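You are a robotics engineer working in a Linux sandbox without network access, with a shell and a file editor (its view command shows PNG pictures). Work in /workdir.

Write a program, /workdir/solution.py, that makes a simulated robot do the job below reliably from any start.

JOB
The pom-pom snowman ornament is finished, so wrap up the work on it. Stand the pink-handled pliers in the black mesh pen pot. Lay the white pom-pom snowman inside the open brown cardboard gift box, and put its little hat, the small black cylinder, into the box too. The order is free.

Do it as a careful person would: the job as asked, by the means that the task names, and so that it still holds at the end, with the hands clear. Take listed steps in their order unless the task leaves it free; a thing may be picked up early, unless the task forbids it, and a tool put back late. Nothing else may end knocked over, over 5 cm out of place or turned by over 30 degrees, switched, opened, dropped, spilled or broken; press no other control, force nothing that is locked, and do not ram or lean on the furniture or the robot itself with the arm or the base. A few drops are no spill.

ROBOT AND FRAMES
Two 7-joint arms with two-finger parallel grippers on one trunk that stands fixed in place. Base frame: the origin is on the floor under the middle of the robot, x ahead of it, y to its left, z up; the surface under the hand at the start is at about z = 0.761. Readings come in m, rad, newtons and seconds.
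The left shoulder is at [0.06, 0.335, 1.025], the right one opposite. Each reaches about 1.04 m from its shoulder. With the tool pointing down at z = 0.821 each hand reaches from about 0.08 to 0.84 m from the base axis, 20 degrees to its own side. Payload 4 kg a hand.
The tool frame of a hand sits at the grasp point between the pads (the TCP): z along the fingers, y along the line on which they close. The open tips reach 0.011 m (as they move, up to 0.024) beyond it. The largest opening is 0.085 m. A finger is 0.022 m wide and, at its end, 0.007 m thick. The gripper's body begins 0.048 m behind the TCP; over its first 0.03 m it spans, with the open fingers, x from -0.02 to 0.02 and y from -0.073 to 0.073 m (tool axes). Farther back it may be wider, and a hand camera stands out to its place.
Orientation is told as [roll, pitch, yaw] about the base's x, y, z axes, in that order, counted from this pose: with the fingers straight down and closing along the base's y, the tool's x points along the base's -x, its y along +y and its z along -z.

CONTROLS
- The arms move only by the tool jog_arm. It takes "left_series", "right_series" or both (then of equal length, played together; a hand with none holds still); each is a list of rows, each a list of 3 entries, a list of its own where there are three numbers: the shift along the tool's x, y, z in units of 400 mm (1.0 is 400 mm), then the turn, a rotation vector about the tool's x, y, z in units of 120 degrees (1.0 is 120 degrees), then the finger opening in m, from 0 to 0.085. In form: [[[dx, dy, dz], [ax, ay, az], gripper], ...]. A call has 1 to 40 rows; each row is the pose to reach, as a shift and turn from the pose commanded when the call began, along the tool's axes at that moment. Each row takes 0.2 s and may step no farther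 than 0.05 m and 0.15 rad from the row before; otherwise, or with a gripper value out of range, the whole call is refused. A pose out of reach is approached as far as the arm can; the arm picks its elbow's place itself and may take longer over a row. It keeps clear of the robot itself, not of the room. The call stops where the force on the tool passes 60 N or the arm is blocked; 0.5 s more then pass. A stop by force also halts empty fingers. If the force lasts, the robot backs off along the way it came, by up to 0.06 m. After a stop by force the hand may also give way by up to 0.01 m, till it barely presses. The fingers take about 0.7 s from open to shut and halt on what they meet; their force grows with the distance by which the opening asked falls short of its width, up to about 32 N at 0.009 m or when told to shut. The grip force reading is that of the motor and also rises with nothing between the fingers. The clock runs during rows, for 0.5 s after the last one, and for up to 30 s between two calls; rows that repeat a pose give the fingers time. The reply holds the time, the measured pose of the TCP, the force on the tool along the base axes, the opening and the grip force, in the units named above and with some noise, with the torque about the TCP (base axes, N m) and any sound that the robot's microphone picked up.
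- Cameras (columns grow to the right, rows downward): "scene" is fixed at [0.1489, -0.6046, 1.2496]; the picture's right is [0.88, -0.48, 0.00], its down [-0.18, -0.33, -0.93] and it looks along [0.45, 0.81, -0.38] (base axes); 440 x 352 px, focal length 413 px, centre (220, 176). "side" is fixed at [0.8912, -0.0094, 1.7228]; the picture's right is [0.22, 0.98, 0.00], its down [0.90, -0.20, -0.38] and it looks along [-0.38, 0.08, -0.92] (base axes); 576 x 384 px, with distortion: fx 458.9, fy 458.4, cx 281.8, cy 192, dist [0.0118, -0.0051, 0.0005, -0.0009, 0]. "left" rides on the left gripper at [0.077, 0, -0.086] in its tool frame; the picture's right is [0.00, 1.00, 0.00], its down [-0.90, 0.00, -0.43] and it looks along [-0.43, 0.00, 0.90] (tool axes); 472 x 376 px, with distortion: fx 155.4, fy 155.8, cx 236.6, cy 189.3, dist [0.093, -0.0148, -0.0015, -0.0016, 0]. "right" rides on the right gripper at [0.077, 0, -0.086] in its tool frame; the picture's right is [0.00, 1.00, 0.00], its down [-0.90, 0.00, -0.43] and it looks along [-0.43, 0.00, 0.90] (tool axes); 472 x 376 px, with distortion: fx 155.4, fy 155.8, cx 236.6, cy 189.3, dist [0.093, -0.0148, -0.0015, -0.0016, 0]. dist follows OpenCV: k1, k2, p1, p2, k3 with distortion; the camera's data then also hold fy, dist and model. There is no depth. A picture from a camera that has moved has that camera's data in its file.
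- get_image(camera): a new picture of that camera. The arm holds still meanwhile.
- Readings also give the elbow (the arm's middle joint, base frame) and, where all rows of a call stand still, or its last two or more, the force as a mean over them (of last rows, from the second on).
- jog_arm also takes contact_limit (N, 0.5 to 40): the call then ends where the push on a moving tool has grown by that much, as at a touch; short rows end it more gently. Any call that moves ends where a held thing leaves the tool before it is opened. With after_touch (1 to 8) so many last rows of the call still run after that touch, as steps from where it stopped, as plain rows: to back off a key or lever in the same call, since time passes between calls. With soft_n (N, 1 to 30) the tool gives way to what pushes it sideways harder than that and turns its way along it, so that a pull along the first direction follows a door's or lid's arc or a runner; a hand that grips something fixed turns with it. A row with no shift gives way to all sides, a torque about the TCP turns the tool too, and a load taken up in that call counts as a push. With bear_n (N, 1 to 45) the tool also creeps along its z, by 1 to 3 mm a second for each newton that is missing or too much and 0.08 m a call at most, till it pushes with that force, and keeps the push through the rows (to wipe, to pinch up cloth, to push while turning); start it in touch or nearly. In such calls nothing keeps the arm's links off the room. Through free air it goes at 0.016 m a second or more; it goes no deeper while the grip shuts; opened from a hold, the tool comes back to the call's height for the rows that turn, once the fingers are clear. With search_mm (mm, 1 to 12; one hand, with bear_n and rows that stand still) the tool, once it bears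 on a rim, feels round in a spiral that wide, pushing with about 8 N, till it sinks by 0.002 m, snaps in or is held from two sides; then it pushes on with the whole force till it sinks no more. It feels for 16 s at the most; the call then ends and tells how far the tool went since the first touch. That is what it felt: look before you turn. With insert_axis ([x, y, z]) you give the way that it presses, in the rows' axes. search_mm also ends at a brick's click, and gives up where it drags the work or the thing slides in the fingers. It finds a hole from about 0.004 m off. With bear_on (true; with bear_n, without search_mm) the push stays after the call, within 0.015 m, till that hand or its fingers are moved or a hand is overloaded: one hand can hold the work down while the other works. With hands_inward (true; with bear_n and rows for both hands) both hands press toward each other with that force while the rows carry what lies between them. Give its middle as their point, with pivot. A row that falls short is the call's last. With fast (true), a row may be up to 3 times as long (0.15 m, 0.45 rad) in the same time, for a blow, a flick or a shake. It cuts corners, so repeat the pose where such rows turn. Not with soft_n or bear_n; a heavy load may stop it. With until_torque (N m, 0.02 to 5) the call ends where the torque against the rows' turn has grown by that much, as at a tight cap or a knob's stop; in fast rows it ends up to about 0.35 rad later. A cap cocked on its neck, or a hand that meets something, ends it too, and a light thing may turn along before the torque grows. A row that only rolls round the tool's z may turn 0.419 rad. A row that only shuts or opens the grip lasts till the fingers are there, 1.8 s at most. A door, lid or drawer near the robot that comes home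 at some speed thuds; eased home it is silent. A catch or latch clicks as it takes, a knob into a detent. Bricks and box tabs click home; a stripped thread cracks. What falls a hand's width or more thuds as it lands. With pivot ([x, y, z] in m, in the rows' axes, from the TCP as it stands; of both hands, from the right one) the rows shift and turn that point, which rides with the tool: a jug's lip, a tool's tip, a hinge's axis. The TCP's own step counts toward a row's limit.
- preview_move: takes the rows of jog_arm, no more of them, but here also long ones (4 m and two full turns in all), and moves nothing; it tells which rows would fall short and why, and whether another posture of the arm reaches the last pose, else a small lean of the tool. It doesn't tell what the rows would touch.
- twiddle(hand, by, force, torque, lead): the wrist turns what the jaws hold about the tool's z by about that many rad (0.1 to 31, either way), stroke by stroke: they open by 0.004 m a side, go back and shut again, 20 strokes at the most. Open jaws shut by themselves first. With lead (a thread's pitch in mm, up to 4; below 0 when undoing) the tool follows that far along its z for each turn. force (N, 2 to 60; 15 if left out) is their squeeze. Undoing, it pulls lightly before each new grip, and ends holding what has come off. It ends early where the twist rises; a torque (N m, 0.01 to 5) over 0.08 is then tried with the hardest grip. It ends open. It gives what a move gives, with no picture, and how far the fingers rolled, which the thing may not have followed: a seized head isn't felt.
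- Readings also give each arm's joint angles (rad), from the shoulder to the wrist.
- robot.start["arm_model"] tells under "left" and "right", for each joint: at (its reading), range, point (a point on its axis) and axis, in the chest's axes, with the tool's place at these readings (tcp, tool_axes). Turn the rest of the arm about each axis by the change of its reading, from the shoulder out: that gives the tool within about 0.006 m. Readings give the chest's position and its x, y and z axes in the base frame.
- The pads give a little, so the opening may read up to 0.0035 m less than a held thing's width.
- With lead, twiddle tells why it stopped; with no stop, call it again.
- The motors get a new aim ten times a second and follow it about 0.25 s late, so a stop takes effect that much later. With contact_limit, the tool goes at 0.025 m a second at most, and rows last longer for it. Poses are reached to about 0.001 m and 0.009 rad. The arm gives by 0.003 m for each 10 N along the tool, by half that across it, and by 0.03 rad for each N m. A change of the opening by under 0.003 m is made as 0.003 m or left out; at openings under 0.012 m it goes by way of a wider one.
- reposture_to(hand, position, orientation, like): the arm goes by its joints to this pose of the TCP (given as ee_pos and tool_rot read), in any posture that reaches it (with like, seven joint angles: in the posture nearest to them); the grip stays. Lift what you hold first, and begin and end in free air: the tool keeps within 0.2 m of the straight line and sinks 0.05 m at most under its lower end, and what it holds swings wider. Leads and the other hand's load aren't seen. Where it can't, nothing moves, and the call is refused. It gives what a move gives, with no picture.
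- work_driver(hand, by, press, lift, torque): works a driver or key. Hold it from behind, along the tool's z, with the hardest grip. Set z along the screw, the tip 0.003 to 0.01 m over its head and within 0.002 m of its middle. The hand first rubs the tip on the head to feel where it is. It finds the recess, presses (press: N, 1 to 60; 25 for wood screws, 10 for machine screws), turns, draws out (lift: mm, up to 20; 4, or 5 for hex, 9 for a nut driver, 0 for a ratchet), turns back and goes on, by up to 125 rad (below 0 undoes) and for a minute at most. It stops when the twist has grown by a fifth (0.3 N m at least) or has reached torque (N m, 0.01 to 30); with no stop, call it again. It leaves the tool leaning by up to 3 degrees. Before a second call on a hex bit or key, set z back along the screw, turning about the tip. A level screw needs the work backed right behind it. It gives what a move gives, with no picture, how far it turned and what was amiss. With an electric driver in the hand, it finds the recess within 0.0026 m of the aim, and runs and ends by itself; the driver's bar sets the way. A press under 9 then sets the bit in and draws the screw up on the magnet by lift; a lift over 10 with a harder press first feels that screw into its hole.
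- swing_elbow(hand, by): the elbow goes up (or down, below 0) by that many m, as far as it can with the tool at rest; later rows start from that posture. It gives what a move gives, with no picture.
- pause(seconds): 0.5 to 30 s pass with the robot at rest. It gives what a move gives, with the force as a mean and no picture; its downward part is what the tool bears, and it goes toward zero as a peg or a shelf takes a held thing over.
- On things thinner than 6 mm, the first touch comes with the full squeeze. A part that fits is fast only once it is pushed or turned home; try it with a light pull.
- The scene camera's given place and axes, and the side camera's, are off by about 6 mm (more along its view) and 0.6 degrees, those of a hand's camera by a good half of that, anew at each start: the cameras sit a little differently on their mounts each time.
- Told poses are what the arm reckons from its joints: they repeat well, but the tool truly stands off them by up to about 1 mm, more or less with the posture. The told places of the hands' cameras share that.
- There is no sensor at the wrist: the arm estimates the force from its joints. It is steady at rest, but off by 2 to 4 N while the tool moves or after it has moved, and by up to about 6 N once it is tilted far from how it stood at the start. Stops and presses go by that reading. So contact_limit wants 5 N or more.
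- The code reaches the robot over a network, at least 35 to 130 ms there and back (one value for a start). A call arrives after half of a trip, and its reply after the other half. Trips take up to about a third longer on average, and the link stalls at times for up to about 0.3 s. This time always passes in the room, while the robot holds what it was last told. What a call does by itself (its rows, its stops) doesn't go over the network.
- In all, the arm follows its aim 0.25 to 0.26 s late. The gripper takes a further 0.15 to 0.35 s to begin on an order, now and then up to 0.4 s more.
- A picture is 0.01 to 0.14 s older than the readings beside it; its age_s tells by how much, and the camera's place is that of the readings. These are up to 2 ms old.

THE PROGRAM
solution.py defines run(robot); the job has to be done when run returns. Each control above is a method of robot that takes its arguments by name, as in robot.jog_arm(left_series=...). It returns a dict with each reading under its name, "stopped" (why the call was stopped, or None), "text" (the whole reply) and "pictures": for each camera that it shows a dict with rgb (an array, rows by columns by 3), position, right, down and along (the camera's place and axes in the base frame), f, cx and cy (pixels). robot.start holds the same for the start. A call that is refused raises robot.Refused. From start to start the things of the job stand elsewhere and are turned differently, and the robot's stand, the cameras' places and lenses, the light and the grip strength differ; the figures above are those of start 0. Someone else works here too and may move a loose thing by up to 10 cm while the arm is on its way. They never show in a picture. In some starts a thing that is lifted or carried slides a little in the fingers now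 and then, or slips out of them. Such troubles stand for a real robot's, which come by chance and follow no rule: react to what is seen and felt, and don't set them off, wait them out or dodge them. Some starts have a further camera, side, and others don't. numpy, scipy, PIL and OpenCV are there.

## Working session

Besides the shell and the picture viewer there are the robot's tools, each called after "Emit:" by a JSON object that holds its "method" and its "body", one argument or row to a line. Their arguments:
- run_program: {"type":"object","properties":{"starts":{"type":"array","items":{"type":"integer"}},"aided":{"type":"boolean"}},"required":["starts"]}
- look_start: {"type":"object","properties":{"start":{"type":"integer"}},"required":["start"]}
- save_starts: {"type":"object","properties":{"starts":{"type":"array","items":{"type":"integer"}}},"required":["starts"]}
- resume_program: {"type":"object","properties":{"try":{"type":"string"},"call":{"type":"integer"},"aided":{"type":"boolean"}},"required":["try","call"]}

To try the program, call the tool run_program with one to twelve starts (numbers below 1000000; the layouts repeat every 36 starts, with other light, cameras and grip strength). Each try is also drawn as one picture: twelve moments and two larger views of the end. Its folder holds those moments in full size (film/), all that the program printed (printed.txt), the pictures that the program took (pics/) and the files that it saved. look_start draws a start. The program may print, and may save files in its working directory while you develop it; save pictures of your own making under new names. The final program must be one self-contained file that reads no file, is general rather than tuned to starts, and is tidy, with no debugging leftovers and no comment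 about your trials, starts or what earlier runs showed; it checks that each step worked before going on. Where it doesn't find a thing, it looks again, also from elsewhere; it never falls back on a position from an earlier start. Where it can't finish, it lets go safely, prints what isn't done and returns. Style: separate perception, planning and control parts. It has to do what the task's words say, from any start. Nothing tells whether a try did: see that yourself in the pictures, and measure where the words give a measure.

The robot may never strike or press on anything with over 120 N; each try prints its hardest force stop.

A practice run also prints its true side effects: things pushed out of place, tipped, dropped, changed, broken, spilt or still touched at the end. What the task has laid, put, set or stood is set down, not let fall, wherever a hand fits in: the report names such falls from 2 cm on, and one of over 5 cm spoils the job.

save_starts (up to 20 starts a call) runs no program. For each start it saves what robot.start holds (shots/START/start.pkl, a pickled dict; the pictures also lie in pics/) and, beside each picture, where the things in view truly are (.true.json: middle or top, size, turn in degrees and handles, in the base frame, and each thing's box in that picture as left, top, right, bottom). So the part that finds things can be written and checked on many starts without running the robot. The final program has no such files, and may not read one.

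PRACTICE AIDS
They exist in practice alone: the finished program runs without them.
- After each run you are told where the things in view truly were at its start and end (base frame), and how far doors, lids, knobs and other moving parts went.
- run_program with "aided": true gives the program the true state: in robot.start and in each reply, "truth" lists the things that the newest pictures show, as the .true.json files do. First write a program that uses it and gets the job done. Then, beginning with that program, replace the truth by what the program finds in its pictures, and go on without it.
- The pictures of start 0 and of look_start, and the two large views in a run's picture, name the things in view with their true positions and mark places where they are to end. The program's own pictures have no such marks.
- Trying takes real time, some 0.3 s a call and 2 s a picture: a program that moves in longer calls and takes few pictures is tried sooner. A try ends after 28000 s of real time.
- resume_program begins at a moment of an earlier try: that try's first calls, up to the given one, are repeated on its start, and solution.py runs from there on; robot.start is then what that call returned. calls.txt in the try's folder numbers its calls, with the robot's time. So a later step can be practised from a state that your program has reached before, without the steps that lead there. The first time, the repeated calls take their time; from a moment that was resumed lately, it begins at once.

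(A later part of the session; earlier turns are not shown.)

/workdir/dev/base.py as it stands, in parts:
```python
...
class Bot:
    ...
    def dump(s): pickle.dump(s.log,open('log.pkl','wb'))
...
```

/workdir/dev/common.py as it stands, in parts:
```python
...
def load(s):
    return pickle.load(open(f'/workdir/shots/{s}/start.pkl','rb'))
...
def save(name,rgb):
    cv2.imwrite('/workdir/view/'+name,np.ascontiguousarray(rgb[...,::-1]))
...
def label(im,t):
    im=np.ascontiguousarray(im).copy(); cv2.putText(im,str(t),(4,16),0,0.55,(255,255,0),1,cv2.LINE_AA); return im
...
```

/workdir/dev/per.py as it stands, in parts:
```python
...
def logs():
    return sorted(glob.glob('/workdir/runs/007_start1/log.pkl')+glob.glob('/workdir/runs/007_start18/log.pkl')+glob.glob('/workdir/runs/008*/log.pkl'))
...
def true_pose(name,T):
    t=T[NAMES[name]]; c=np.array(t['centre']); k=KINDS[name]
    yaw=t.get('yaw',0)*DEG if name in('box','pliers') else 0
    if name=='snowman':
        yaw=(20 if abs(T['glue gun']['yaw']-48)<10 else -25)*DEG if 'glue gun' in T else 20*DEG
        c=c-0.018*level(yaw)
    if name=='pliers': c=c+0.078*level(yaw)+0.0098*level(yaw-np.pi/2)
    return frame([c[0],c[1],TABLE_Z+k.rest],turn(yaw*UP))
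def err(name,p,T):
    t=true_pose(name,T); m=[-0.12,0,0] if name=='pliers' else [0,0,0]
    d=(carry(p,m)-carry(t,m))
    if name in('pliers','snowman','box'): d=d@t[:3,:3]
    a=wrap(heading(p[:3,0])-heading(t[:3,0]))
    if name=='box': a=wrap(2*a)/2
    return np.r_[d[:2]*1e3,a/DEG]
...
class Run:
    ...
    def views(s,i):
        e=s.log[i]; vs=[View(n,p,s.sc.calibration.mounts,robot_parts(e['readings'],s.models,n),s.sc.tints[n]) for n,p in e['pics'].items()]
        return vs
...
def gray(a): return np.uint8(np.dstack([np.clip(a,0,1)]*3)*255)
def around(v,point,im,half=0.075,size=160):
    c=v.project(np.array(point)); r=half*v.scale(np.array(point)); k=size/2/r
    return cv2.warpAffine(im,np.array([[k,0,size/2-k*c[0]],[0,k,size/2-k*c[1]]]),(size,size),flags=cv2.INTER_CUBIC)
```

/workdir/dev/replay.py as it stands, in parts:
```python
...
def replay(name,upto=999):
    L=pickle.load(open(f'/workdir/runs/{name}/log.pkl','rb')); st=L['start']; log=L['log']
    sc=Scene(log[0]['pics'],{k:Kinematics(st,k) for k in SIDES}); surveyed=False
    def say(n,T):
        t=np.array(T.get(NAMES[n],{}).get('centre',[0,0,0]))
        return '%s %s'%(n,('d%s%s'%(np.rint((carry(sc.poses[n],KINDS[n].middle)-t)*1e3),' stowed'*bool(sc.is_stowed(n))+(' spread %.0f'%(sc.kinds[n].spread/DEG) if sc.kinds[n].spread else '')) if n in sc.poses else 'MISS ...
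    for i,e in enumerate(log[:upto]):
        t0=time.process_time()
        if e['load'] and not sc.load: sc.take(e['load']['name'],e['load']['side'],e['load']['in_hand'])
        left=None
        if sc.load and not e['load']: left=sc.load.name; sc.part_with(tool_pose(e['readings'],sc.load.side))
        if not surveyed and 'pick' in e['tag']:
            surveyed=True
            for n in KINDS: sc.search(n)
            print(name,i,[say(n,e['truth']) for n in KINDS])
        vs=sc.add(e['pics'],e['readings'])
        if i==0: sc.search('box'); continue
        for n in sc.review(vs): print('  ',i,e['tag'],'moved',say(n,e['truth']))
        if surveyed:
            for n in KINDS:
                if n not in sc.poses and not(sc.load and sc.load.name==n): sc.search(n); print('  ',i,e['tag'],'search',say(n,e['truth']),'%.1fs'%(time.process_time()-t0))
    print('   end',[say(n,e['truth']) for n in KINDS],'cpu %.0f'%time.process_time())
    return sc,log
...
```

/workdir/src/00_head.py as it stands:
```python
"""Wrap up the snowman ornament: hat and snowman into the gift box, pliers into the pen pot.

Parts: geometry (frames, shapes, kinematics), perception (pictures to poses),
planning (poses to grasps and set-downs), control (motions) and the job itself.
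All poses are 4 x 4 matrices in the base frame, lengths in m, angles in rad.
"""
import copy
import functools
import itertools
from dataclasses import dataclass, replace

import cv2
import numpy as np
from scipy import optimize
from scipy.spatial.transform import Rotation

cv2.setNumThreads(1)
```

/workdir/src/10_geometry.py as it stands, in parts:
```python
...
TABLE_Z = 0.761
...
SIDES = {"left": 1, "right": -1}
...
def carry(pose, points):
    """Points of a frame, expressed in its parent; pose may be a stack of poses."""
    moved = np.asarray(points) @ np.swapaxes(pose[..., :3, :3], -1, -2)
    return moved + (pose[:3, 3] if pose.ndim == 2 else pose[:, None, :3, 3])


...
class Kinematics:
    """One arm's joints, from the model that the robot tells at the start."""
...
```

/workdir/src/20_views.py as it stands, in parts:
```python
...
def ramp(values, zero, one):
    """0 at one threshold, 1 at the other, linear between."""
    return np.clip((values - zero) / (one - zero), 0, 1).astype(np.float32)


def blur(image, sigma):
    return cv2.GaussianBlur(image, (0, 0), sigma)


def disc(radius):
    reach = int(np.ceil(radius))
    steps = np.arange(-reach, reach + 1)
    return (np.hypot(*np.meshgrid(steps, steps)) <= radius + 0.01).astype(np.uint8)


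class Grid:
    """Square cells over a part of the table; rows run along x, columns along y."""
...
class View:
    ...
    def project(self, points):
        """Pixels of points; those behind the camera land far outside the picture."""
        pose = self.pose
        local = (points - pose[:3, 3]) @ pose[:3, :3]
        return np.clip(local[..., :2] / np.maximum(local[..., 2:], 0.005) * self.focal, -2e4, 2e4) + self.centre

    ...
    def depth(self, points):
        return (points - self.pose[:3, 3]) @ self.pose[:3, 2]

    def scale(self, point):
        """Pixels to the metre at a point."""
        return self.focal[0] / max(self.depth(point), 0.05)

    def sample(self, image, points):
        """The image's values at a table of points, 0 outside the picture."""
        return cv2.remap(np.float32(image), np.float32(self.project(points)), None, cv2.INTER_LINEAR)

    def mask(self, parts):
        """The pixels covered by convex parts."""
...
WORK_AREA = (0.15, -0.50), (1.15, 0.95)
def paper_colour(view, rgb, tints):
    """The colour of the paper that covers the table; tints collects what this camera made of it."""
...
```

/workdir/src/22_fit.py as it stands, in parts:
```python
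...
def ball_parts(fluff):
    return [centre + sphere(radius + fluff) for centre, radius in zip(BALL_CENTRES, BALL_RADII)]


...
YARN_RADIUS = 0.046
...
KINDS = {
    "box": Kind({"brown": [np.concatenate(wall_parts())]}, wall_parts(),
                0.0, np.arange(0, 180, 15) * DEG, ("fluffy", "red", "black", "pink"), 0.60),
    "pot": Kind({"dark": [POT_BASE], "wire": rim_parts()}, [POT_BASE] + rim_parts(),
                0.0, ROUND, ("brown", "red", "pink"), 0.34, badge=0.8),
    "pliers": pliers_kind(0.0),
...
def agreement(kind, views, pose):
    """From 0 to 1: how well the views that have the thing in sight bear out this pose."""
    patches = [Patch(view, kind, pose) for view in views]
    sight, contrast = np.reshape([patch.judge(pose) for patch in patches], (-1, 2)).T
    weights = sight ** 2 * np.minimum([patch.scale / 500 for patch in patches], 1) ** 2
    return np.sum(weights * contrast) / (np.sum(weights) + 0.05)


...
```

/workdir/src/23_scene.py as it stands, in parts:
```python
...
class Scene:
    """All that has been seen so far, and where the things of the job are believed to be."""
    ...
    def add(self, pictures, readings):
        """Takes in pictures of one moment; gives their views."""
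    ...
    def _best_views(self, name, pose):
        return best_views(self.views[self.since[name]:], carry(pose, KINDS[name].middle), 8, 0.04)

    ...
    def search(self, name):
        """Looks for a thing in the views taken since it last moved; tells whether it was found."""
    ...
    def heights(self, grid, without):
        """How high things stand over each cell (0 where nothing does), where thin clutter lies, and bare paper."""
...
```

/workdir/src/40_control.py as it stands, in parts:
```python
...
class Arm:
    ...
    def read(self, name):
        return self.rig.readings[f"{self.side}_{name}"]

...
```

View /workdir/view/a.png

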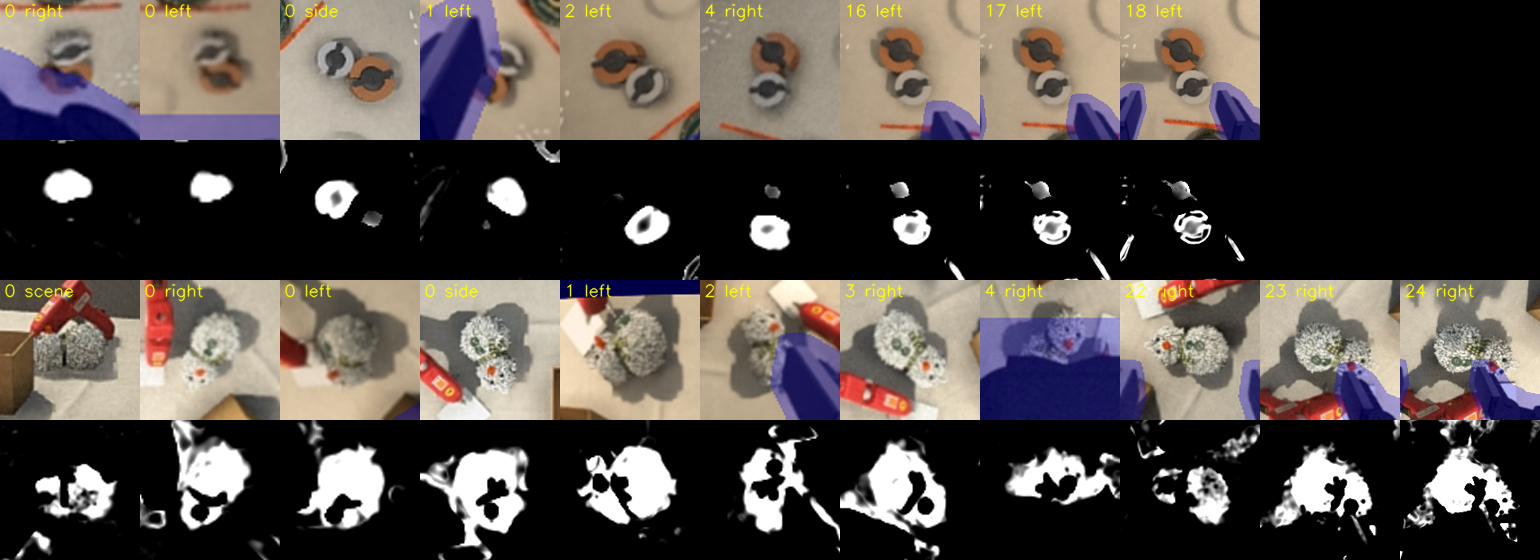

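View /workdir/view/b.png

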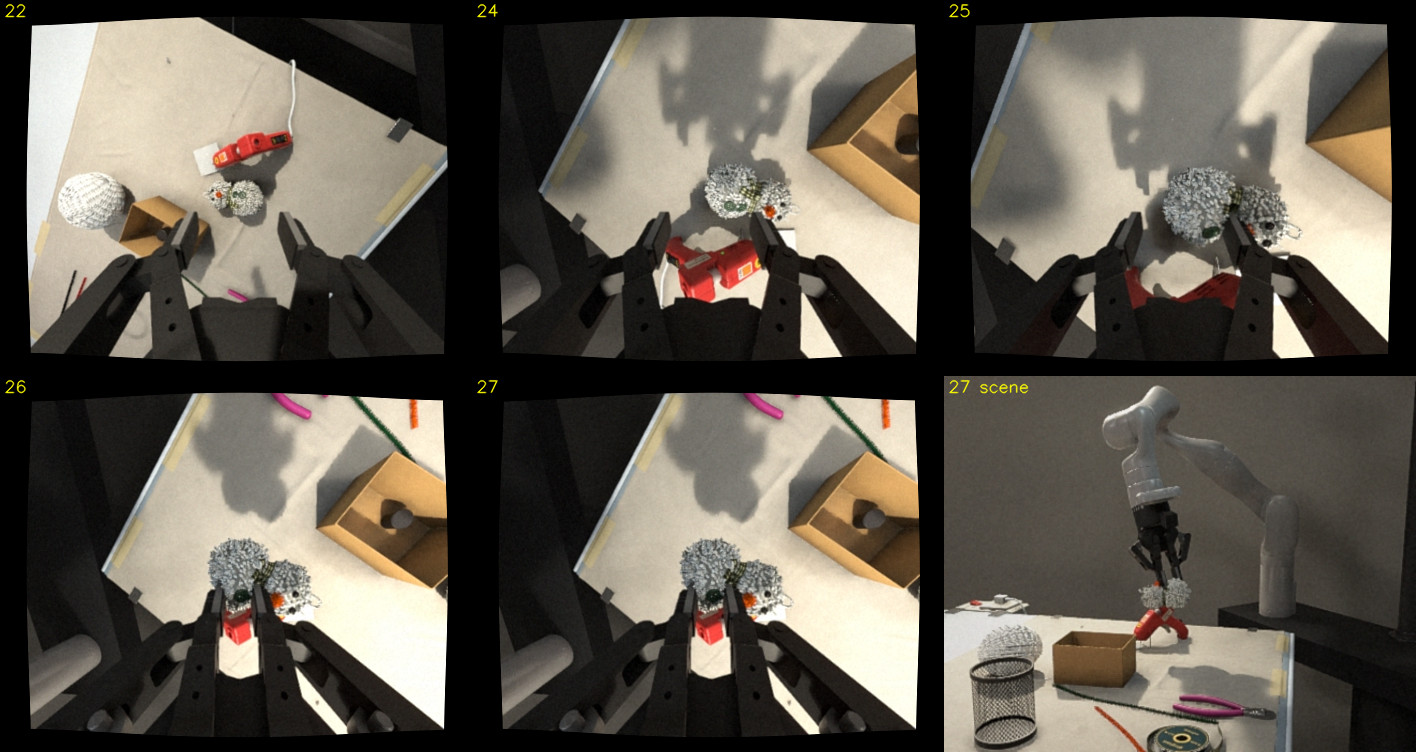

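```bash
cd /workdir && ls -d runs/*/log.pkl | wc -l && ls -d runs/*/log.pkl | sed 's#runs/##; s#/log.pkl##' | tr '\n' ' ' && du -sh runs && cat dev/hooks.py && cat dev/replay.py && python - <<'E'
import pickle
L=pickle.load(open('/workdir/runs/015_start9/log.pkl','rb'))
e=L['log'][1]; print(e.keys()); print(e['truth']['pom-pom snowman']); print(list(e['truth']))
E
grep -n "BALL_\|FLUFF\|NOSE" src/00_head.py
```

```text
50
003_start0 004_start0 005_start0 006_start24 007_start1 007_start13 007_start18 008_start13 008_start22 008_start33 008_start35 008_start40 008_start46 008_start50 008_start56 008_start62 008_start70 009_start0 010_start13 010_start14 010_start18 010_start34 011_start1 011_start18 011_start2 011_start33 011_start34 011_start5 012_start33 013_start2 014_start10 014_start2 014_start3 014_start33 014_start4 014_start6 014_start7 014_start8 015_start11 015_start12 015_start15 015_start16 015_start17 015_start19 015_start20 015_start21 015_start22 015_start23 015_start25 015_start9 2.6G	runs

# ---- development only ----
import pickle as _pk, copy as _copy, time as _time, traceback as _tb, sys as _sys
_LOG=[]; _TRUTH={}; _F=open('calls.log','w'); _STATE={'t':0}
_NAMES={'box':'gift box','pot':'pen pot','pliers':'cutting pliers','snowman':'pom-pom snowman','hat':'toy hat crown'}
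def _w(*a): print(*a,file=_F,flush=True)
def _r(a,n=0): return np.round(np.array(a,float),n).tolist() if n else np.rint(np.array(a,float)).astype(int).tolist()
def _note(reply):
    for t in reply.get('truth') or []:
        if ('top' in t and t['name']=='gift box') or t['name']=='pipe cleaner': continue
        _TRUTH[t['name']]={k:v for k,v in t.items() if k!='box'}
def _who():
    return '/'.join(f.name for f in _tb.extract_stack() if f.name in('survey','locate','pick','place','recover','lay_down','use','rise','let_go'))
_call=Rig.call
def _logged(self,control,**a):
    r=_call(self,control,**a); _note(r)
    if control!='get_image':
        h=a.get('hand') or ('left' if 'left_series' in a else 'right'); _STATE['t']=r['t']
        _w('%.0f'%r['t'],_who(),h[0],len(a.get(h+'_series',[])),'G' if 'contact_limit' in a else '',_r(np.array(r[h+'_ee_pos'])*1e3),_r(np.array(r[h+'_tool_rot'])/DEG),'q',_r(r[h+'_joint angles'],1),'F',_r(r[h+'_ft_force']),'w',r[h+'_grip_width'],r[h+'_grasp_force'],r['stopped'] or '',' '.join(l for l in r['text'].split('\n') if 'sound' in l or 'heard' in l or 'short' in l))
    return r
Rig.call=_logged
_add=Scene.add
def _logged_add(self,pictures,readings):
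    e=dict(pics={k:dict(v) for k,v in pictures.items()},readings={k:v for k,v in readings.items() if k not in('pictures','truth','text','arm_model')},truth=dict(_TRUTH),tag=_who(),t=_STATE['t'],
           poses=dict(self.poses),load=self.load and dict(vars(self.load)),since=dict(self.since))
    _LOG.append(e); v=_add(self,pictures,readings); s=''
    if self.load:
        d=self.load.in_hand@np.linalg.inv(e['load']['in_hand'])
        k=KINDS[self.load.name]; vs=[View(n,p,self.calibration.mounts,robot_parts(readings,self.models,n),list(self.tints[n])) for n,p in pictures.items() if n==self.load.side]
        P=tool_pose(readings,self.load.side); s='load %s seen %s merit %.2f slid %.0f d%s %s'%(self.load.name,not self.load.astray,agreement(k,vs,P@self.load.in_hand),1e3*displacement(k,self.load.in_hand,e['load']['in_hand']),_r((self.load.in_hand-e['load']['in_hand'])[:3,3]*1e3),_r(turn_vector(d[:3,:3])/DEG))
    _w('   look',len(_LOG)-1,list(pictures),s); return v
Scene.add=_logged_add
_confirm=Scene.confirm
def _logged_confirm(self,name,views):
    b=self.poses[name]; s=self.sight(name,views); ok=_confirm(self,name,views); k=self.kinds[name]
    if not ok:
        n=fit(k,views,b); _w('      UNCONFIRMED',name,'sight %.2f agree %.2f shift %.0f'%(s,agreement(k,views,n),1e3*displacement(k,b,n)))
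    return ok
Scene.confirm=_logged_confirm
_search=Scene.search
def _logged_search(self,name):
    ok=_search(self,name); t=_TRUTH.get(_NAMES[name],{}).get('centre',[0,0,0]); p=self.poses.get(name)
    _w('      search',name,len(self.views)-self.since[name],'views',(_r(carry(p,KINDS[name].middle)*1e3),'tilt',_r(np.arccos(np.clip(p[2,2],-1,1))/DEG),'agree %.2f'%agreement(STANDING_PLIERS if name=='pliers' and self.is_stowed(name) else self.kinds[name],self._best_views(name,p),p),*(['spread',_r(self.kinds[name].spread/DEG)] if self.kinds[name].spread else []),'stowed' if self.is_stowed(name) else '') if ok else 'NOT FOUND','true',_r(np.array(t)*1e3)); return ok
Scene.search=_logged_search
_plan=plan_grasp
def plan_grasp(scene,name,*a):
    t=_time.process_time(); g=_plan(scene,name,*a)
    _w('      plan',name,g and (g.side,g.grip.ready,_r(getattr(g,'info',[]),1),'tilt',_r(np.arccos(min(1,-g.tool(scene.poses[name])[2,2]))/DEG)),'%.1fs'%(_time.process_time()-t)); return g
_run=run
def run(robot):
    _note(robot.start)
    try: _run(robot)
    finally:
        _pk.dump(dict(start={k:v for k,v in robot.start.items() if k!='pictures'},log=_LOG),open('log.pkl','wb')); print('t %.0f looks %d cpu %.0f'%(_STATE['t'],len(_LOG),_time.process_time()))
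# replays the looks of a run through the present perception
exec(open('/workdir/dev/per.py').read())
def replay(name,upto=999):
    L=pickle.load(open(f'/workdir/runs/{name}/log.pkl','rb')); st=L['start']; log=L['log']
    sc=Scene(log[0]['pics'],{k:Kinematics(st,k) for k in SIDES}); surveyed=False
    def say(n,T):
        t=np.array(T.get(NAMES[n],{}).get('centre',[0,0,0]))
        return '%s %s'%(n,('d%s%s'%(np.rint((carry(sc.poses[n],KINDS[n].middle)-t)*1e3),' stowed'*bool(sc.is_stowed(n))+(' spread %.0f'%(sc.kinds[n].spread/DEG) if sc.kinds[n].spread else '')) if n in sc.poses else 'MISSING'))
    for i,e in enumerate(log[:upto]):
        t0=time.process_time()
        if e['load'] and not sc.load: sc.take(e['load']['name'],e['load']['side'],e['load']['in_hand'])
        left=None
        if sc.load and not e['load']: left=sc.load.name; sc.part_with(tool_pose(e['readings'],sc.load.side))
        if not surveyed and 'pick' in e['tag']:
            surveyed=True
            for n in KINDS: sc.search(n)
            print(name,i,[say(n,e['truth']) for n in KINDS])
        vs=sc.add(e['pics'],e['readings'])
        if i==0: sc.search('box'); continue
        for n in sc.review(vs): print('  ',i,e['tag'],'moved',say(n,e['truth']))
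        if surveyed:
            for n in KINDS:
                if n not in sc.poses and not(sc.load and sc.load.name==n): sc.search(n); print('  ',i,e['tag'],'search',say(n,e['truth']),'%.1fs'%(time.process_time()-t0))
    print('   end',[say(n,e['truth']) for n in KINDS],'cpu %.0f'%time.process_time())
    return sc,log
if __name__=='__main__':
    for n in sys.argv[1:]: replay(n)
dict_keys(['pics', 'readings', 'truth', 'tag', 't', 'poses', 'load', 'since'])
{'name': 'pom-pom snowman', 'centre': [0.536, -0.151, 0.784], 'corners': [[0.566, -0.184, 0.783], [0.581, -0.147, 0.769], [0.501, -0.125, 0.786], [0.5, -0.165, 0.778]], 'top_z': 0.813}
['cutting pliers', 'pen pot', 'pom-pom snowman', 'toy hat crown', 'gift box', 'glue gun', 'glue gun trigger', 'drip tile', 'pliers handle', 'checked ribbon', 'ribbon spool', 'yarn ball', 'yarn end', 'grey second winding arch', 'pom-pom maker', 'grey first winding arch', 'brown second winding arch']
```

```bash
cd /workdir && grep -n "BALL_\|FLUFF\|NOSE" src/*.py | head -20; cat src/00_head.py; python - <<'E'
import pickle,glob,numpy as np
for p in sorted(glob.glob('/workdir/runs/01[0-5]*/log.pkl')):
    L=pickle.load(open(p,'rb')); 
    if len(L['log'])<4 or 'pics' not in L['log'][0]: continue
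    T=L['log'][min(5,len(L['log'])-1)]['truth']; s=T.get('pom-pom snowman')
    if not s: continue
    c=np.array(s['corners'])-s['centre']
    print(p.split('/')[3],s['centre'],np.rint(c*1e3).astype(int).tolist(),T.get('glue gun',{}).get('yaw'),T['gift box'].get('yaw'))
E
```

```text
src/10_geometry.py:16:BALL_CENTRES = np.array([[0, 0, 0], [0.046, 0, -0.005]])    # snowman: body, head
src/10_geometry.py:17:BALL_RADII = np.array([0.026, 0.021])
src/10_geometry.py:18:FLUFF = 0.003                                   # loose yarn around each ball
src/10_geometry.py:19:NOSE = np.array([0.044, -0.004, 0.019])
src/22_fit.py:50:    return [centre + sphere(radius + fluff) for centre, radius in zip(BALL_CENTRES, BALL_RADII)]
src/22_fit.py:67:    "snowman": Kind({"fluffy": ball_parts(FLUFF), "orange": [NOSE + sphere(0.004, 30)]}, ball_parts(0),
src/22_fit.py:68:                    BALL_RADII[0], np.arange(0, 360, 20) * DEG, ("gaudy", "glare"), 0.36, badge=0.3),
src/22_fit.py:81:    "snowman": replace(KINDS["snowman"], layers={"pale": ball_parts(FLUFF)}, covers=(), enough=0.45),
src/23_scene.py:16:    centres = carry(local, BALL_CENTRES if name == "snowman" else np.zeros((1, 3)))
src/30_planning.py:90:    for grip, centre, widest, cost in zip((BODY_GRIP, HEAD_GRIP), carry(pose, BALL_CENTRES), (40, 30), (0, 5)):
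src/30_planning.py:178:            centres, radii, costs = carry(poses, BALL_CENTRES), BALL_RADII, 0
"""Wrap up the snowman ornament: hat and snowman into the gift box, pliers into the pen pot.

Parts: geometry (frames, shapes, kinematics), perception (pictures to poses),
planning (poses to grasps and set-downs), control (motions) and the job itself.
All poses are 4 x 4 matrices in the base frame, lengths in m, angles in rad.
"""
import copy
import functools
import itertools
from dataclasses import dataclass, replace

import cv2
import numpy as np
from scipy import optimize
from scipy.spatial.transform import Rotation

cv2.setNumThreads(1)

010_start13 [0.535, 0.372, 0.784] [[46, -2, -1], [30, 34, -15], [-43, -6, 2], [-14, -35, -6]] 48.0 -4.0
010_start14 [0.685, -0.178, 0.784] [[46, -2, -1], [30, 34, -15], [-43, -6, 2], [-14, -35, -6]] 48.0 30.0
010_start18 [0.642, -0.186, 0.784] [[30, -33, -1], [45, 3, -15], [-35, 26, 2], [-36, -15, -6]] 3.0 154.0
010_start34 [0.685, -0.178, 0.784] [[45, -2, -1], [30, 34, -15], [-43, -6, 2], [-14, -35, -6]] 48.0 175.0
011_start1 [0.685, -0.178, 0.784] [[45, -2, -1], [30, 34, -15], [-43, -6, 2], [-14, -35, -6]] 48.0 179.0
011_start18 [0.642, -0.186, 0.784] [[30, -33, -1], [45, 3, -15], [-35, 26, 2], [-36, -15, -6]] 3.0 154.0
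011_start2 [0.606, -0.151, 0.784] [[31, -33, -1], [46, 4, -15], [-35, 26, 2], [-35, -14, -6]] 3.0 -45.0
011_start33 [0.606, -0.221, 0.784] [[31, -34, -1], [46, 3, -15], [-35, 26, 2], [-35, -15, -6]] 3.0 -45.0
011_start34 [0.685, -0.178, 0.784] [[45, -2, -1], [30, 34, -15], [-43, -6, 2], [-14, -35, -6]] 48.0 175.0
011_start5 [0.606, -0.151, 0.784] [[31, -33, -1], [46, 4, -15], [-35, 26, 2], [-35, -14, -6]] 3.0 -45.0
012_start33 [0.719, -0.17, 0.79] [[22, -32, -9], [13, 44, -6], [-26, 35, -15], [-15, -37, 11]] 3.0 -45.0
013_start2 [0.606, -0.151, 0.784] [[31, -33, -1], [46, 4, -15], [-35, 26, 2], [-35, -14, -6]] 3.0 -45.0
014_start10 [0.642, -0.115, 0.784] [[30, -34, -1], [45, 3, -15], [-35, 26, 2], [-36, -15, -6]] 3.0 -69.0
014_start2 [0.606, -0.151, 0.784] [[31, -33, -1], [46, 4, -15], [-35, 26, 2], [-35, -14, -6]] 3.0 -45.0
014_start3 [0.635, -0.128, 0.784] [[46, -2, -1], [30, 34, -15], [-43, -6, 2], [-14, -35, -6]] 48.0 128.0
014_start33 [0.606, -0.221, 0.784] [[31, -34, -1], [46, 3, -15], [-35, 26, 2], [-35, -15, -6]] 3.0 -45.0
014_start4 [0.536, -0.151, 0.784] [[30, -33, -1], [45, 3, -15], [-35, 26, 2], [-36, -14, -6]] 3.0 133.0
014_start6 [0.606, -0.08, 0.784] [[31, -33, -1], [46, 3, -15], [-35, 26, 2], [-35, -15, -6]] 3.0 -23.0
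014_start7 [0.635, -0.128, 0.784] [[46, -2, -1], [30, 34, -15], [-43, -6, 2], [-14, -35, -6]] 48.0 164.0
014_start8 [0.685, -0.178, 0.784] [[45, -2, -1], [30, 34, -15], [-43, -6, 2], [-14, -35, -6]] 48.0 0.0
015_start11 [0.685, -0.178, 0.784] [[45, -2, -1], [30, 34, -15], [-43, -6, 2], [-14, -35, -6]] 48.0 0.0
015_start12 [0.536, -0.151, 0.784] [[30, -33, -1], [45, 4, -15], [-35, 26, 2], [-36, -14, -6]] 3.0 122.0
015_start15 [0.571, -0.115, 0.784] [[30, -34, -1], [45, 3, -15], [-35, 26, 2], [-35, -15, -6]] 3.0 -45.0
015_start16 [0.571, -0.115, 0.784] [[30, -34, -1], [45, 3, -15], [-35, 26, 2], [-35, -15, -6]] 3.0 119.0
015_start17 [0.606, -0.08, 0.784] [[31, -33, -1], [46, 3, -15], [-35, 26, 2], [-35, -14, -6]] 3.0 -45.0
015_start19 [0.606, -0.08, 0.784] [[31, -33, -1], [46, 3, -15], [-35, 26, 2], [-35, -14, -6]] 3.0 127.0
015_start20 [0.536, -0.151, 0.784] [[30, -33, -1], [45, 4, -15], [-35, 26, 2], [-36, -14, -6]] 3.0 -45.0
015_start21 [0.535, 0.372, 0.784] [[46, -2, -1], [30, 34, -15], [-43, -6, 2], [-14, -35, -6]] 48.0 -59.0
015_start22 [0.571, -0.115, 0.784] [[30, -34, -1], [45, 3, -15], [-35, 26, 2], [-35, -15, -6]] 3.0 -167.0
015_start23 [0.485, 0.222, 0.784] [[46, -2, -1], [30, 34, -15], [-43, -6, 2], [-14, -35, -6]] 48.0 175.0
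015_start25 [0.642, -0.186, 0.784] [[30, -33, -1], [45, 3, -15], [-35, 26, 2], [-36, -15, -6]] 3.0 143.0
015_start9 [0.536, -0.151, 0.784] [[30, -33, -1], [45, 4, -15], [-35, 26, 2], [-36, -14, -6]] 3.0 -42.0
```

```bash
cd /workdir && cat > dev/snowdata.py <<'E'
# collects views of the snowman at rest in its first place
exec(open('/workdir/dev/per.py').read())
import os
def runs():
    return [p.split('/')[3] for p in sorted(glob.glob('/workdir/runs/0[1-9][0-9]_*/log.pkl')) if not p.split('/')[3].startswith(('012','013'))]
def snow_views(name):
    R=Run(name); T0=next(e['truth'] for e in R.log if 'pom-pom snowman' in e['truth'] and 'glue gun' in e['truth']); pose=true_pose('snowman',T0); out=[]
    for i,e in enumerate(R.log):
        s=e['truth'].get('pom-pom snowman')
        if s and np.abs(np.subtract(s['centre'],T0['pom-pom snowman']['centre'])).max()>0.002: break
        if e['load'] and e['load']['name']=='snowman': break
        if e['load']: continue
        for v in R.views(i):
            if v.name not in SIDES and i>0: continue
            v.i=i; v.tag=e['tag']; out.append(v)
    return R,pose,out
E
cat > /tmp/a.py <<'E'
exec(open('/workdir/dev/snowdata.py').read())
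D=[]
for name in runs():
    try: R,pose,vs=snow_views(name)
    except Exception as ex: print(name,'skip',repr(ex)[:60]); continue
    for v in vs:
        m=carry(pose,KINDS['snowman'].middle)
        if v.depth(m)<0.04: continue
        ins=v.mask([carry(pose,p) for p in ball_parts(-0.004)])>0
        if (ins&v.clear).sum()<0.5*ins.sum() or ins.sum()<30: continue
        out=(v.mask([carry(pose,p) for p in ball_parts(0.035)])>0)&~(v.mask([carry(pose,p) for p in ball_parts(0.011)])>0)&v.clear
        paper=paper_colour(v,np.float32(v.rgb),list(R.sc.tints[v.name]))
        D.append(dict(run=name,i=v.i,cam=v.name,scale=v.scale(m),rgb=v.rgb,paper=paper,ins=ins&v.clear,out=out,clear=v.clear,px=v.project(m)))
pickle.dump(D,open('/tmp/snow.pkl','wb')); print(len(D))
E
time python /tmp/a.py
```

```text
453
real	1m17.315s
user	1m19.455s
sys	0m3.708s
```

```bash
cd /workdir && cat > /tmp/b.py <<'E'
exec(open('/workdir/dev/per.py').read())
D=pickle.load(open('/tmp/snow.pkl','rb'))
def feats(d):
    rgb=np.float32(d['rgb']); logs=np.log((rgb+6)/(d['paper']+6)); light=logs.mean(axis=2); smooth=blur(logs,0.7)
    warm,yellow=smooth[...,0]-smooth[...,1],smooth[...,1]-smooth[...,2]; tint=blur(warm+yellow,0.8)
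    fine=blur(light,0.6)
    sp=np.minimum(blur(cv2.morphologyEx(fine,cv2.MORPH_TOPHAT,disc(3.5)),2.0),blur(cv2.morphologyEx(fine,cv2.MORPH_BLACKHAT,disc(3.5)),2.0))
    return light,tint,sp,np.hypot(warm,yellow)
rows=[]
for d in D:
    light,tint,sp,sat=feats(d); i=d['ins']&(sat<0.3); o=d['out']&(sat<0.3)
    if i.sum()<20 or o.sum()<20: continue
    rows.append((d['run'],d['cam'],d['scale'],*np.percentile(sp[i],[15,50]),*np.percentile(sp[o],[50,90]),*np.percentile(tint[i],[50,85]),*np.percentile(tint[o],[10,50]),np.median(light[i])))
A=np.array([r[2:] for r in rows]); cam=np.array([r[1] in SIDES for r in rows])
np.set_printoptions(precision=3,suppress=True)
print('scale  n | in sp15 (p5,p50)  in sp50 (p5,p50) | out sp50 (p50,p95) out sp90 (p50,p95)| in tint50 (p50,p95) tint85(p50,p95) | out tint10 (p5,p50)')
for nm,sel in (('hand',cam),('fixed',~cam)):
  for lo,hi in ((0,250),(250,350),(350,450),(450,600),(600,800),(800,1100),(1100,4000)):
    B=A[sel&(A[:,0]>=lo)&(A[:,0]<hi)]
    if len(B): P=lambda k,q:np.percentile(B[:,k],q); print(nm,lo,len(B),P(1,[5,50]),P(2,[5,50]),'|',P(3,[50,95]),P(4,[50,95]),'|',P(5,[50,95]),P(6,[50,95]),'|',P(7,[5,50]))
E
python /tmp/b.py
```

```text
scale  n | in sp15 (p5,p50)  in sp50 (p5,p50) | out sp50 (p50,p95) out sp90 (p50,p95)| in tint50 (p50,p95) tint85(p50,p95) | out tint10 (p5,p50)
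hand 250 41 [0.009 0.021] [0.015 0.036] | [0.004 0.007] [0.021 0.038] | [-0.061 -0.046] [-0.001  0.027] | [-0.064 -0.02 ]
hand 350 59 [0.012 0.027] [0.029 0.048] | [0.003 0.006] [0.015 0.024] | [-0.061 -0.047] [0.016 0.051] | [-0.086 -0.035]
hand 450 68 [0.018 0.038] [0.041 0.063] | [0.003 0.006] [0.014 0.024] | [-0.065 -0.044] [0.014 0.05 ] | [-0.111 -0.047]
hand 600 100 [0.028 0.055] [0.047 0.083] | [0.002 0.005] [0.009 0.017] | [-0.062 -0.04 ] [0.012 0.075] | [-0.091 -0.014]
hand 800 65 [0.035 0.064] [0.061 0.102] | [0.002 0.005] [0.008 0.015] | [-0.061 -0.039] [-0.002  0.1  ] | [-0.117 -0.022]
hand 1100 60 [0.027 0.054] [0.062 0.1  ] | [0.002 0.005] [0.007 0.011] | [-0.06  -0.026] [-0.012  0.153] | [-0.108 -0.02 ]
fixed 250 10 [0.025 0.042] [0.043 0.088] | [0.007 0.011] [0.029 0.055] | [-0.045 -0.032] [0.05 0.07] | [-0.076 -0.021]
fixed 350 22 [0.034 0.043] [0.049 0.077] | [0.006 0.011] [0.026 0.065] | [-0.047 -0.027] [0.031 0.079] | [-0.041 -0.01 ]
fixed 450 27 [0.032 0.062] [0.064 0.093] | [0.005 0.011] [0.018 0.044] | [-0.06  -0.024] [0.018 0.103] | [-0.083 -0.017]
fixed 600 1 [0.122 0.122] [0.154 0.154] | [0.004 0.004] [0.018 0.018] | [-0.057 -0.057] [-0.022 -0.022] | [0.004 0.004]
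```

```bash
cd /workdir && cat > /tmp/b.py <<'E'
exec(open('/workdir/dev/per.py').read())
D=pickle.load(open('/tmp/snow.pkl','rb'))
def cues(d):
    rgb=np.float32(d['rgb']); logs=np.log((rgb+6)/(d['paper']+6)); light=logs.mean(axis=2); smooth=blur(logs,0.7)
    warm,yellow=smooth[...,0]-smooth[...,1],smooth[...,1]-smooth[...,2]; tint=blur(warm+yellow,0.8)
    grey=ramp(np.hypot(warm,yellow),0.40,0.22); fine=blur(light,0.6)
    th,bh=cv2.morphologyEx(fine,cv2.MORPH_TOPHAT,disc(3.5)),cv2.morphologyEx(fine,cv2.MORPH_BLACKHAT,disc(3.5))
    sp=np.minimum(blur(th,2.0),blur(bh,2.0)); br=ramp(blur(light,2.0),-1.1,-0.8)*grey
    old=ramp(tint,-0.015,-0.045)*ramp(sp,0.004,0.012)*br
    a=np.maximum(ramp(tint,-0.015,-0.045)*ramp(sp,0.008,0.022),ramp(sp,0.035,0.06)*ramp(tint,0.15,0.08))*br
    b=ramp(sp-0.25*np.maximum(tint+0.04,0),0.010,0.028)*br
    return old,a,b,np.minimum(sp*10,1)
import random; random.seed(int(sys.argv[1]))
sel=[d for d in D if d['run']=='015_start9'][:0]
S9=[d for d in D if d['run']=='015_start9']; sel=S9[::2][:5]+random.sample(D,8)
rows=[[] for _ in range(5)]
for d in sel:
    r=0.085*d['scale']; k=60/r; M=np.array([[k,0,60-k*d['px'][0]],[0,k,60-k*d['px'][1]]])
    for row,im in zip(rows,[d['rgb']]+[gray(c) for c in cues(d)]): row.append(cv2.warpAffine(im,M,(120,120),flags=cv2.INTER_LINEAR))
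    rows[0][-1]=label(rows[0][-1],'%s %.0f'%(d['cam'][:2],d['scale']))
save('a.png',np.vstack([np.hstack(r) for r in rows]))
res=[]
for d in D:
    res.append([(c[d['ins']].mean(),c[d['out']].mean() if d['out'].any() else 0) for c in cues(d)[:3]])
res=np.array(res); np.set_printoptions(precision=2)
for k in range(3): print(k,'in',np.percentile(res[:,k,0],[2,10,50]),'out',np.percentile(res[:,k,1],[50,90,98]),'diff',np.percentile(res[:,k,0]-res[:,k,1],[2,10,50]))
E
python /tmp/b.py 1
```

```text
0 in [0.35 0.56 0.73] out [0.02 0.06 0.1 ] diff [0.33 0.52 0.7 ]
1 in [0.47 0.73 0.87] out [0.02 0.04 0.07] diff [0.46 0.72 0.85]
2 in [0.47 0.76 0.91] out [0.02 0.06 0.1 ] diff [0.45 0.73 0.89]
```

View /workdir/view/a.png

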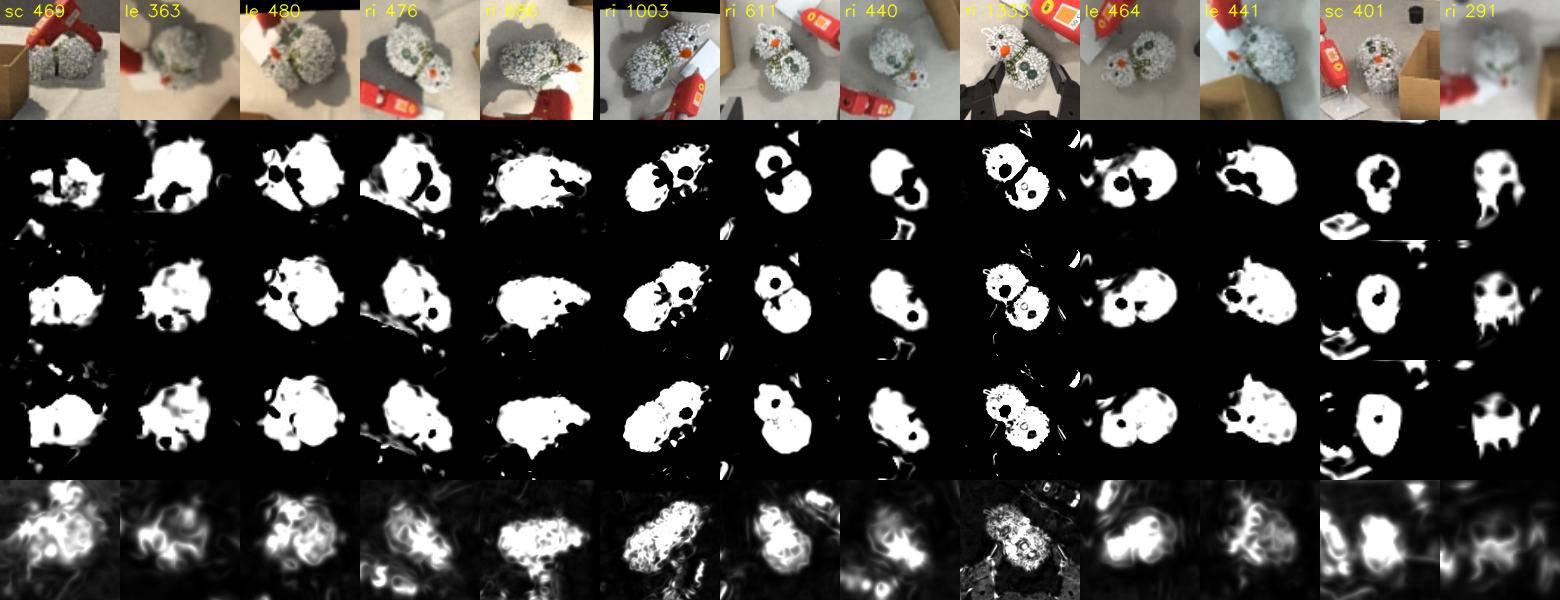

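```bash
cd /workdir && cat > dev/snowtest.py <<'E'
exec(open('/workdir/dev/per.py').read())
def runs():
    return [p.split('/')[3] for p in sorted(glob.glob('/workdir/runs/0[1-9][0-9]_*/log.pkl')) if not p.split('/')[3].startswith(('012','013'))]
def one(name):
    L=pickle.load(open(f'/workdir/runs/{name}/log.pkl','rb')); st=L['start']; log=L['log']
    sc=Scene(log[0]['pics'],{k:Kinematics(st,k) for k in SIDES})
    for i,e in enumerate(log):
        if i>0 and 'survey' not in e['tag']: break
        sc.add(e['pics'],e['readings']); T=e['truth']
        if i==0: sc.search('box')
    for n in ('box','pot','pliers','snowman','hat'): sc.search(n)
    k=KINDS['snowman']; tp=true_pose('snowman',T)
    if 'snowman' in sc.poses: p=sc.poses['snowman']; s='err %s z %.0f agree %.2f'%(err('snowman',p,T),(p[2,3]-tp[2,3])*1e3,agreement(k,sc._best_views('snowman',p),p))
    else: s='MISSING'
    y=np.array(T['yarn ball']['centre']); g=Grid.around(y,0.15,0.003); h=sc.heights(g,())[0]; d=np.linalg.norm(g.xy-y[:2],axis=-1); yy=np.abs(h-TABLE_Z-2*YARN_RADIUS)<1e-4
    s+=' | yarn cover %.2f extra %.2f'%(yy[d<0.045].mean(),yy[d>0.065].sum()/(d<0.045).sum())
    g=Grid(*WORK_AREA,0.004); h=sc.heights(g,())[0]; yy=(np.abs(h-TABLE_Z-2*YARN_RADIUS)<1e-4)&(np.linalg.norm(g.xy-y[:2],axis=-1)>0.09)&(np.linalg.norm(g.xy-[0.65,0.1],axis=-1)<0.45)
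    s+=' false %d %s'%(yy.sum(),np.rint(g.xy[yy].mean(0)*1e3) if yy.any() else '')
    sc.poses.pop('snowman',None)
    for v in sc.views: v.clear&=~(v.mask([carry(tp,q) for q in ball_parts(0.012)])>0)
    if sc.search('snowman'): p=sc.poses['snowman']; s+=' | FALSE %s agree %.2f'%(np.rint(carry(p,k.middle)*1e3),agreement(k,sc._best_views('snowman',p),p))
    print(name,s,flush=True)
if __name__=='__main__':
    from multiprocessing import Pool
    with Pool(2) as P: P.map(one,sys.argv[1:] or runs(),1)
E
(time python dev/snowtest.py) 2>&1 | sort > /tmp/old.txt; cat /tmp/old.txt
```

```text
010_start13 err [ 1.2 -0.2  2.6] z 0 agree 0.69 | yarn cover 1.00 extra 0.00 false 0 
010_start14 err [3.7 0.2 0.2] z 0 agree 0.66 | yarn cover 1.00 extra 0.06 false 0  | FALSE [633. 264. 787.] agree 0.53
010_start18 err [-0.2 -1.8  1.9] z 0 agree 0.68 | yarn cover 1.00 extra 0.11 false 0  | FALSE [920. 163. 787.] agree 0.63
010_start34 err [ 4.  -0.5  0.3] z 0 agree 0.65 | yarn cover 1.00 extra 0.33 false 159 [636. 537.] | FALSE [634. 262. 787.] agree 0.52
011_start1 err [ 2.7 -0.7 -0.7] z 0 agree 0.64 | yarn cover 1.00 extra 0.11 false 0  | FALSE [626. 266. 787.] agree 0.45
011_start18 err [-0.  -1.7  2.8] z 0 agree 0.67 | yarn cover 1.00 extra 0.09 false 0  | FALSE [920. 163. 787.] agree 0.63
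011_start2 err [ 2.3 -0.6  1.1] z 0 agree 0.70 | yarn cover 1.00 extra 0.09 false 2 [916. 462.] | FALSE [883. 205. 787.] agree 0.51
011_start33 err [ 0.5 -2.3  3.6] z 0 agree 0.63 | yarn cover 1.00 extra 0.00 false 0  | FALSE [878. 133. 787.] agree 0.46
011_start34 err [ 3.2 -0.9  0.8] z 0 agree 0.65 | yarn cover 1.00 extra 0.27 false 150 [637. 537.] | FALSE [633. 263. 787.] agree 0.52
011_start5 err [ 2.7 -2.2  3.5] z 0 agree 0.69 | yarn cover 1.00 extra 0.01 false 0 
014_start10 err [ 3.2 -1.4  3.1] z 0 agree 0.66 | yarn cover 1.00 extra 0.02 false 0  | FALSE [919. 242. 787.] agree 0.54
014_start2 err [ 2.3 -1.1  1.3] z 0 agree 0.69 | yarn cover 1.00 extra 0.08 false 0  | FALSE [884. 206. 787.] agree 0.54
014_start3 err [ 2.9 -2.3  4.4] z 0 agree 0.70 | yarn cover 1.00 extra 0.20 false 0  | FALSE [580. 317. 787.] agree 0.54
014_start33 err [ 0.6 -2.3  3.3] z 0 agree 0.62 | yarn cover 1.00 extra 0.00 false 0  | FALSE [878. 134. 787.] agree 0.46
014_start4 err [-0.5 -1.1  0.5] z 0 agree 0.45 | yarn cover 1.00 extra 0.11 false 51 [889. 472.] | FALSE [813. 194. 787.] agree 0.53
014_start6 err [ 0.4 -1.1  2.9] z 0 agree 0.66 | yarn cover 1.00 extra 0.07 false 0  | FALSE [885. 270. 787.] agree 0.64
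014_start7 err [ 5.1 -3.   2.2] z 0 agree 0.61 | yarn cover 1.00 extra 0.22 false 0 
014_start8 err [ 0.9 -2.   1.1] z 0 agree 0.59 | yarn cover 1.00 extra 0.15 false 0 
015_start11 err [ 1.6 -3.   1.2] z 0 agree 0.61 | yarn cover 1.00 extra 0.12 false 0  | FALSE [629. 267. 787.] agree 0.52
015_start12 err [-1.7 -1.8  2.3] z 0 agree 0.53 | yarn cover 1.00 extra 0.01 false 0  | FALSE [814. 196. 787.] agree 0.51
015_start15 err [ 1.7 -1.7  4. ] z 0 agree 0.63 | yarn cover 1.00 extra 0.18 false 0  | FALSE [847. 233. 787.] agree 0.49
015_start16 err [-0.5 -0.4  0.3] z 0 agree 0.65 | yarn cover 0.66 extra 0.00 false 0  | FALSE [848. 231. 787.] agree 0.55
015_start17 err [ 1.  -2.1  3.4] z 0 agree 0.69 | yarn cover 1.00 extra 0.19 false 0  | FALSE [881. 269. 787.] agree 0.55
015_start19 err [-3.1 -0.5  3.8] z 0 agree 0.51 | yarn cover 1.00 extra 0.00 false 0 
015_start20 err [-0.7 -1.2  0.6] z 0 agree 0.51 | yarn cover 1.00 extra 0.06 false 9 [896. 474.]
015_start21 err [ 3.5 -3.1  4.7] z 0 agree 0.63 | yarn cover 1.00 extra 0.11 false 0 
015_start22 err [ 1.5 -2.4  7. ] z 19 agree 0.62 | yarn cover 0.99 extra 0.00 false 0 
015_start23 err [ 1.2 -0.9  3.3] z 0 agree 0.67 | yarn cover 1.00 extra 0.03 false 207 [938.   0.]
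015_start25 err [ 3.7 -2.8  3.4] z 0 agree 0.71 | yarn cover 1.00 extra 0.12 false 0  | FALSE [912. 161. 787.] agree 0.59
015_start9 err [107.2 421.5  40.1] z 0 agree 0.54 | yarn cover 1.00 extra 0.19 false 231 [ 514. -126.] | FALSE [815. 199. 787.] agree 0.54
real	2m58.296s
sys	0m1.835s
user	5m46.836s
```

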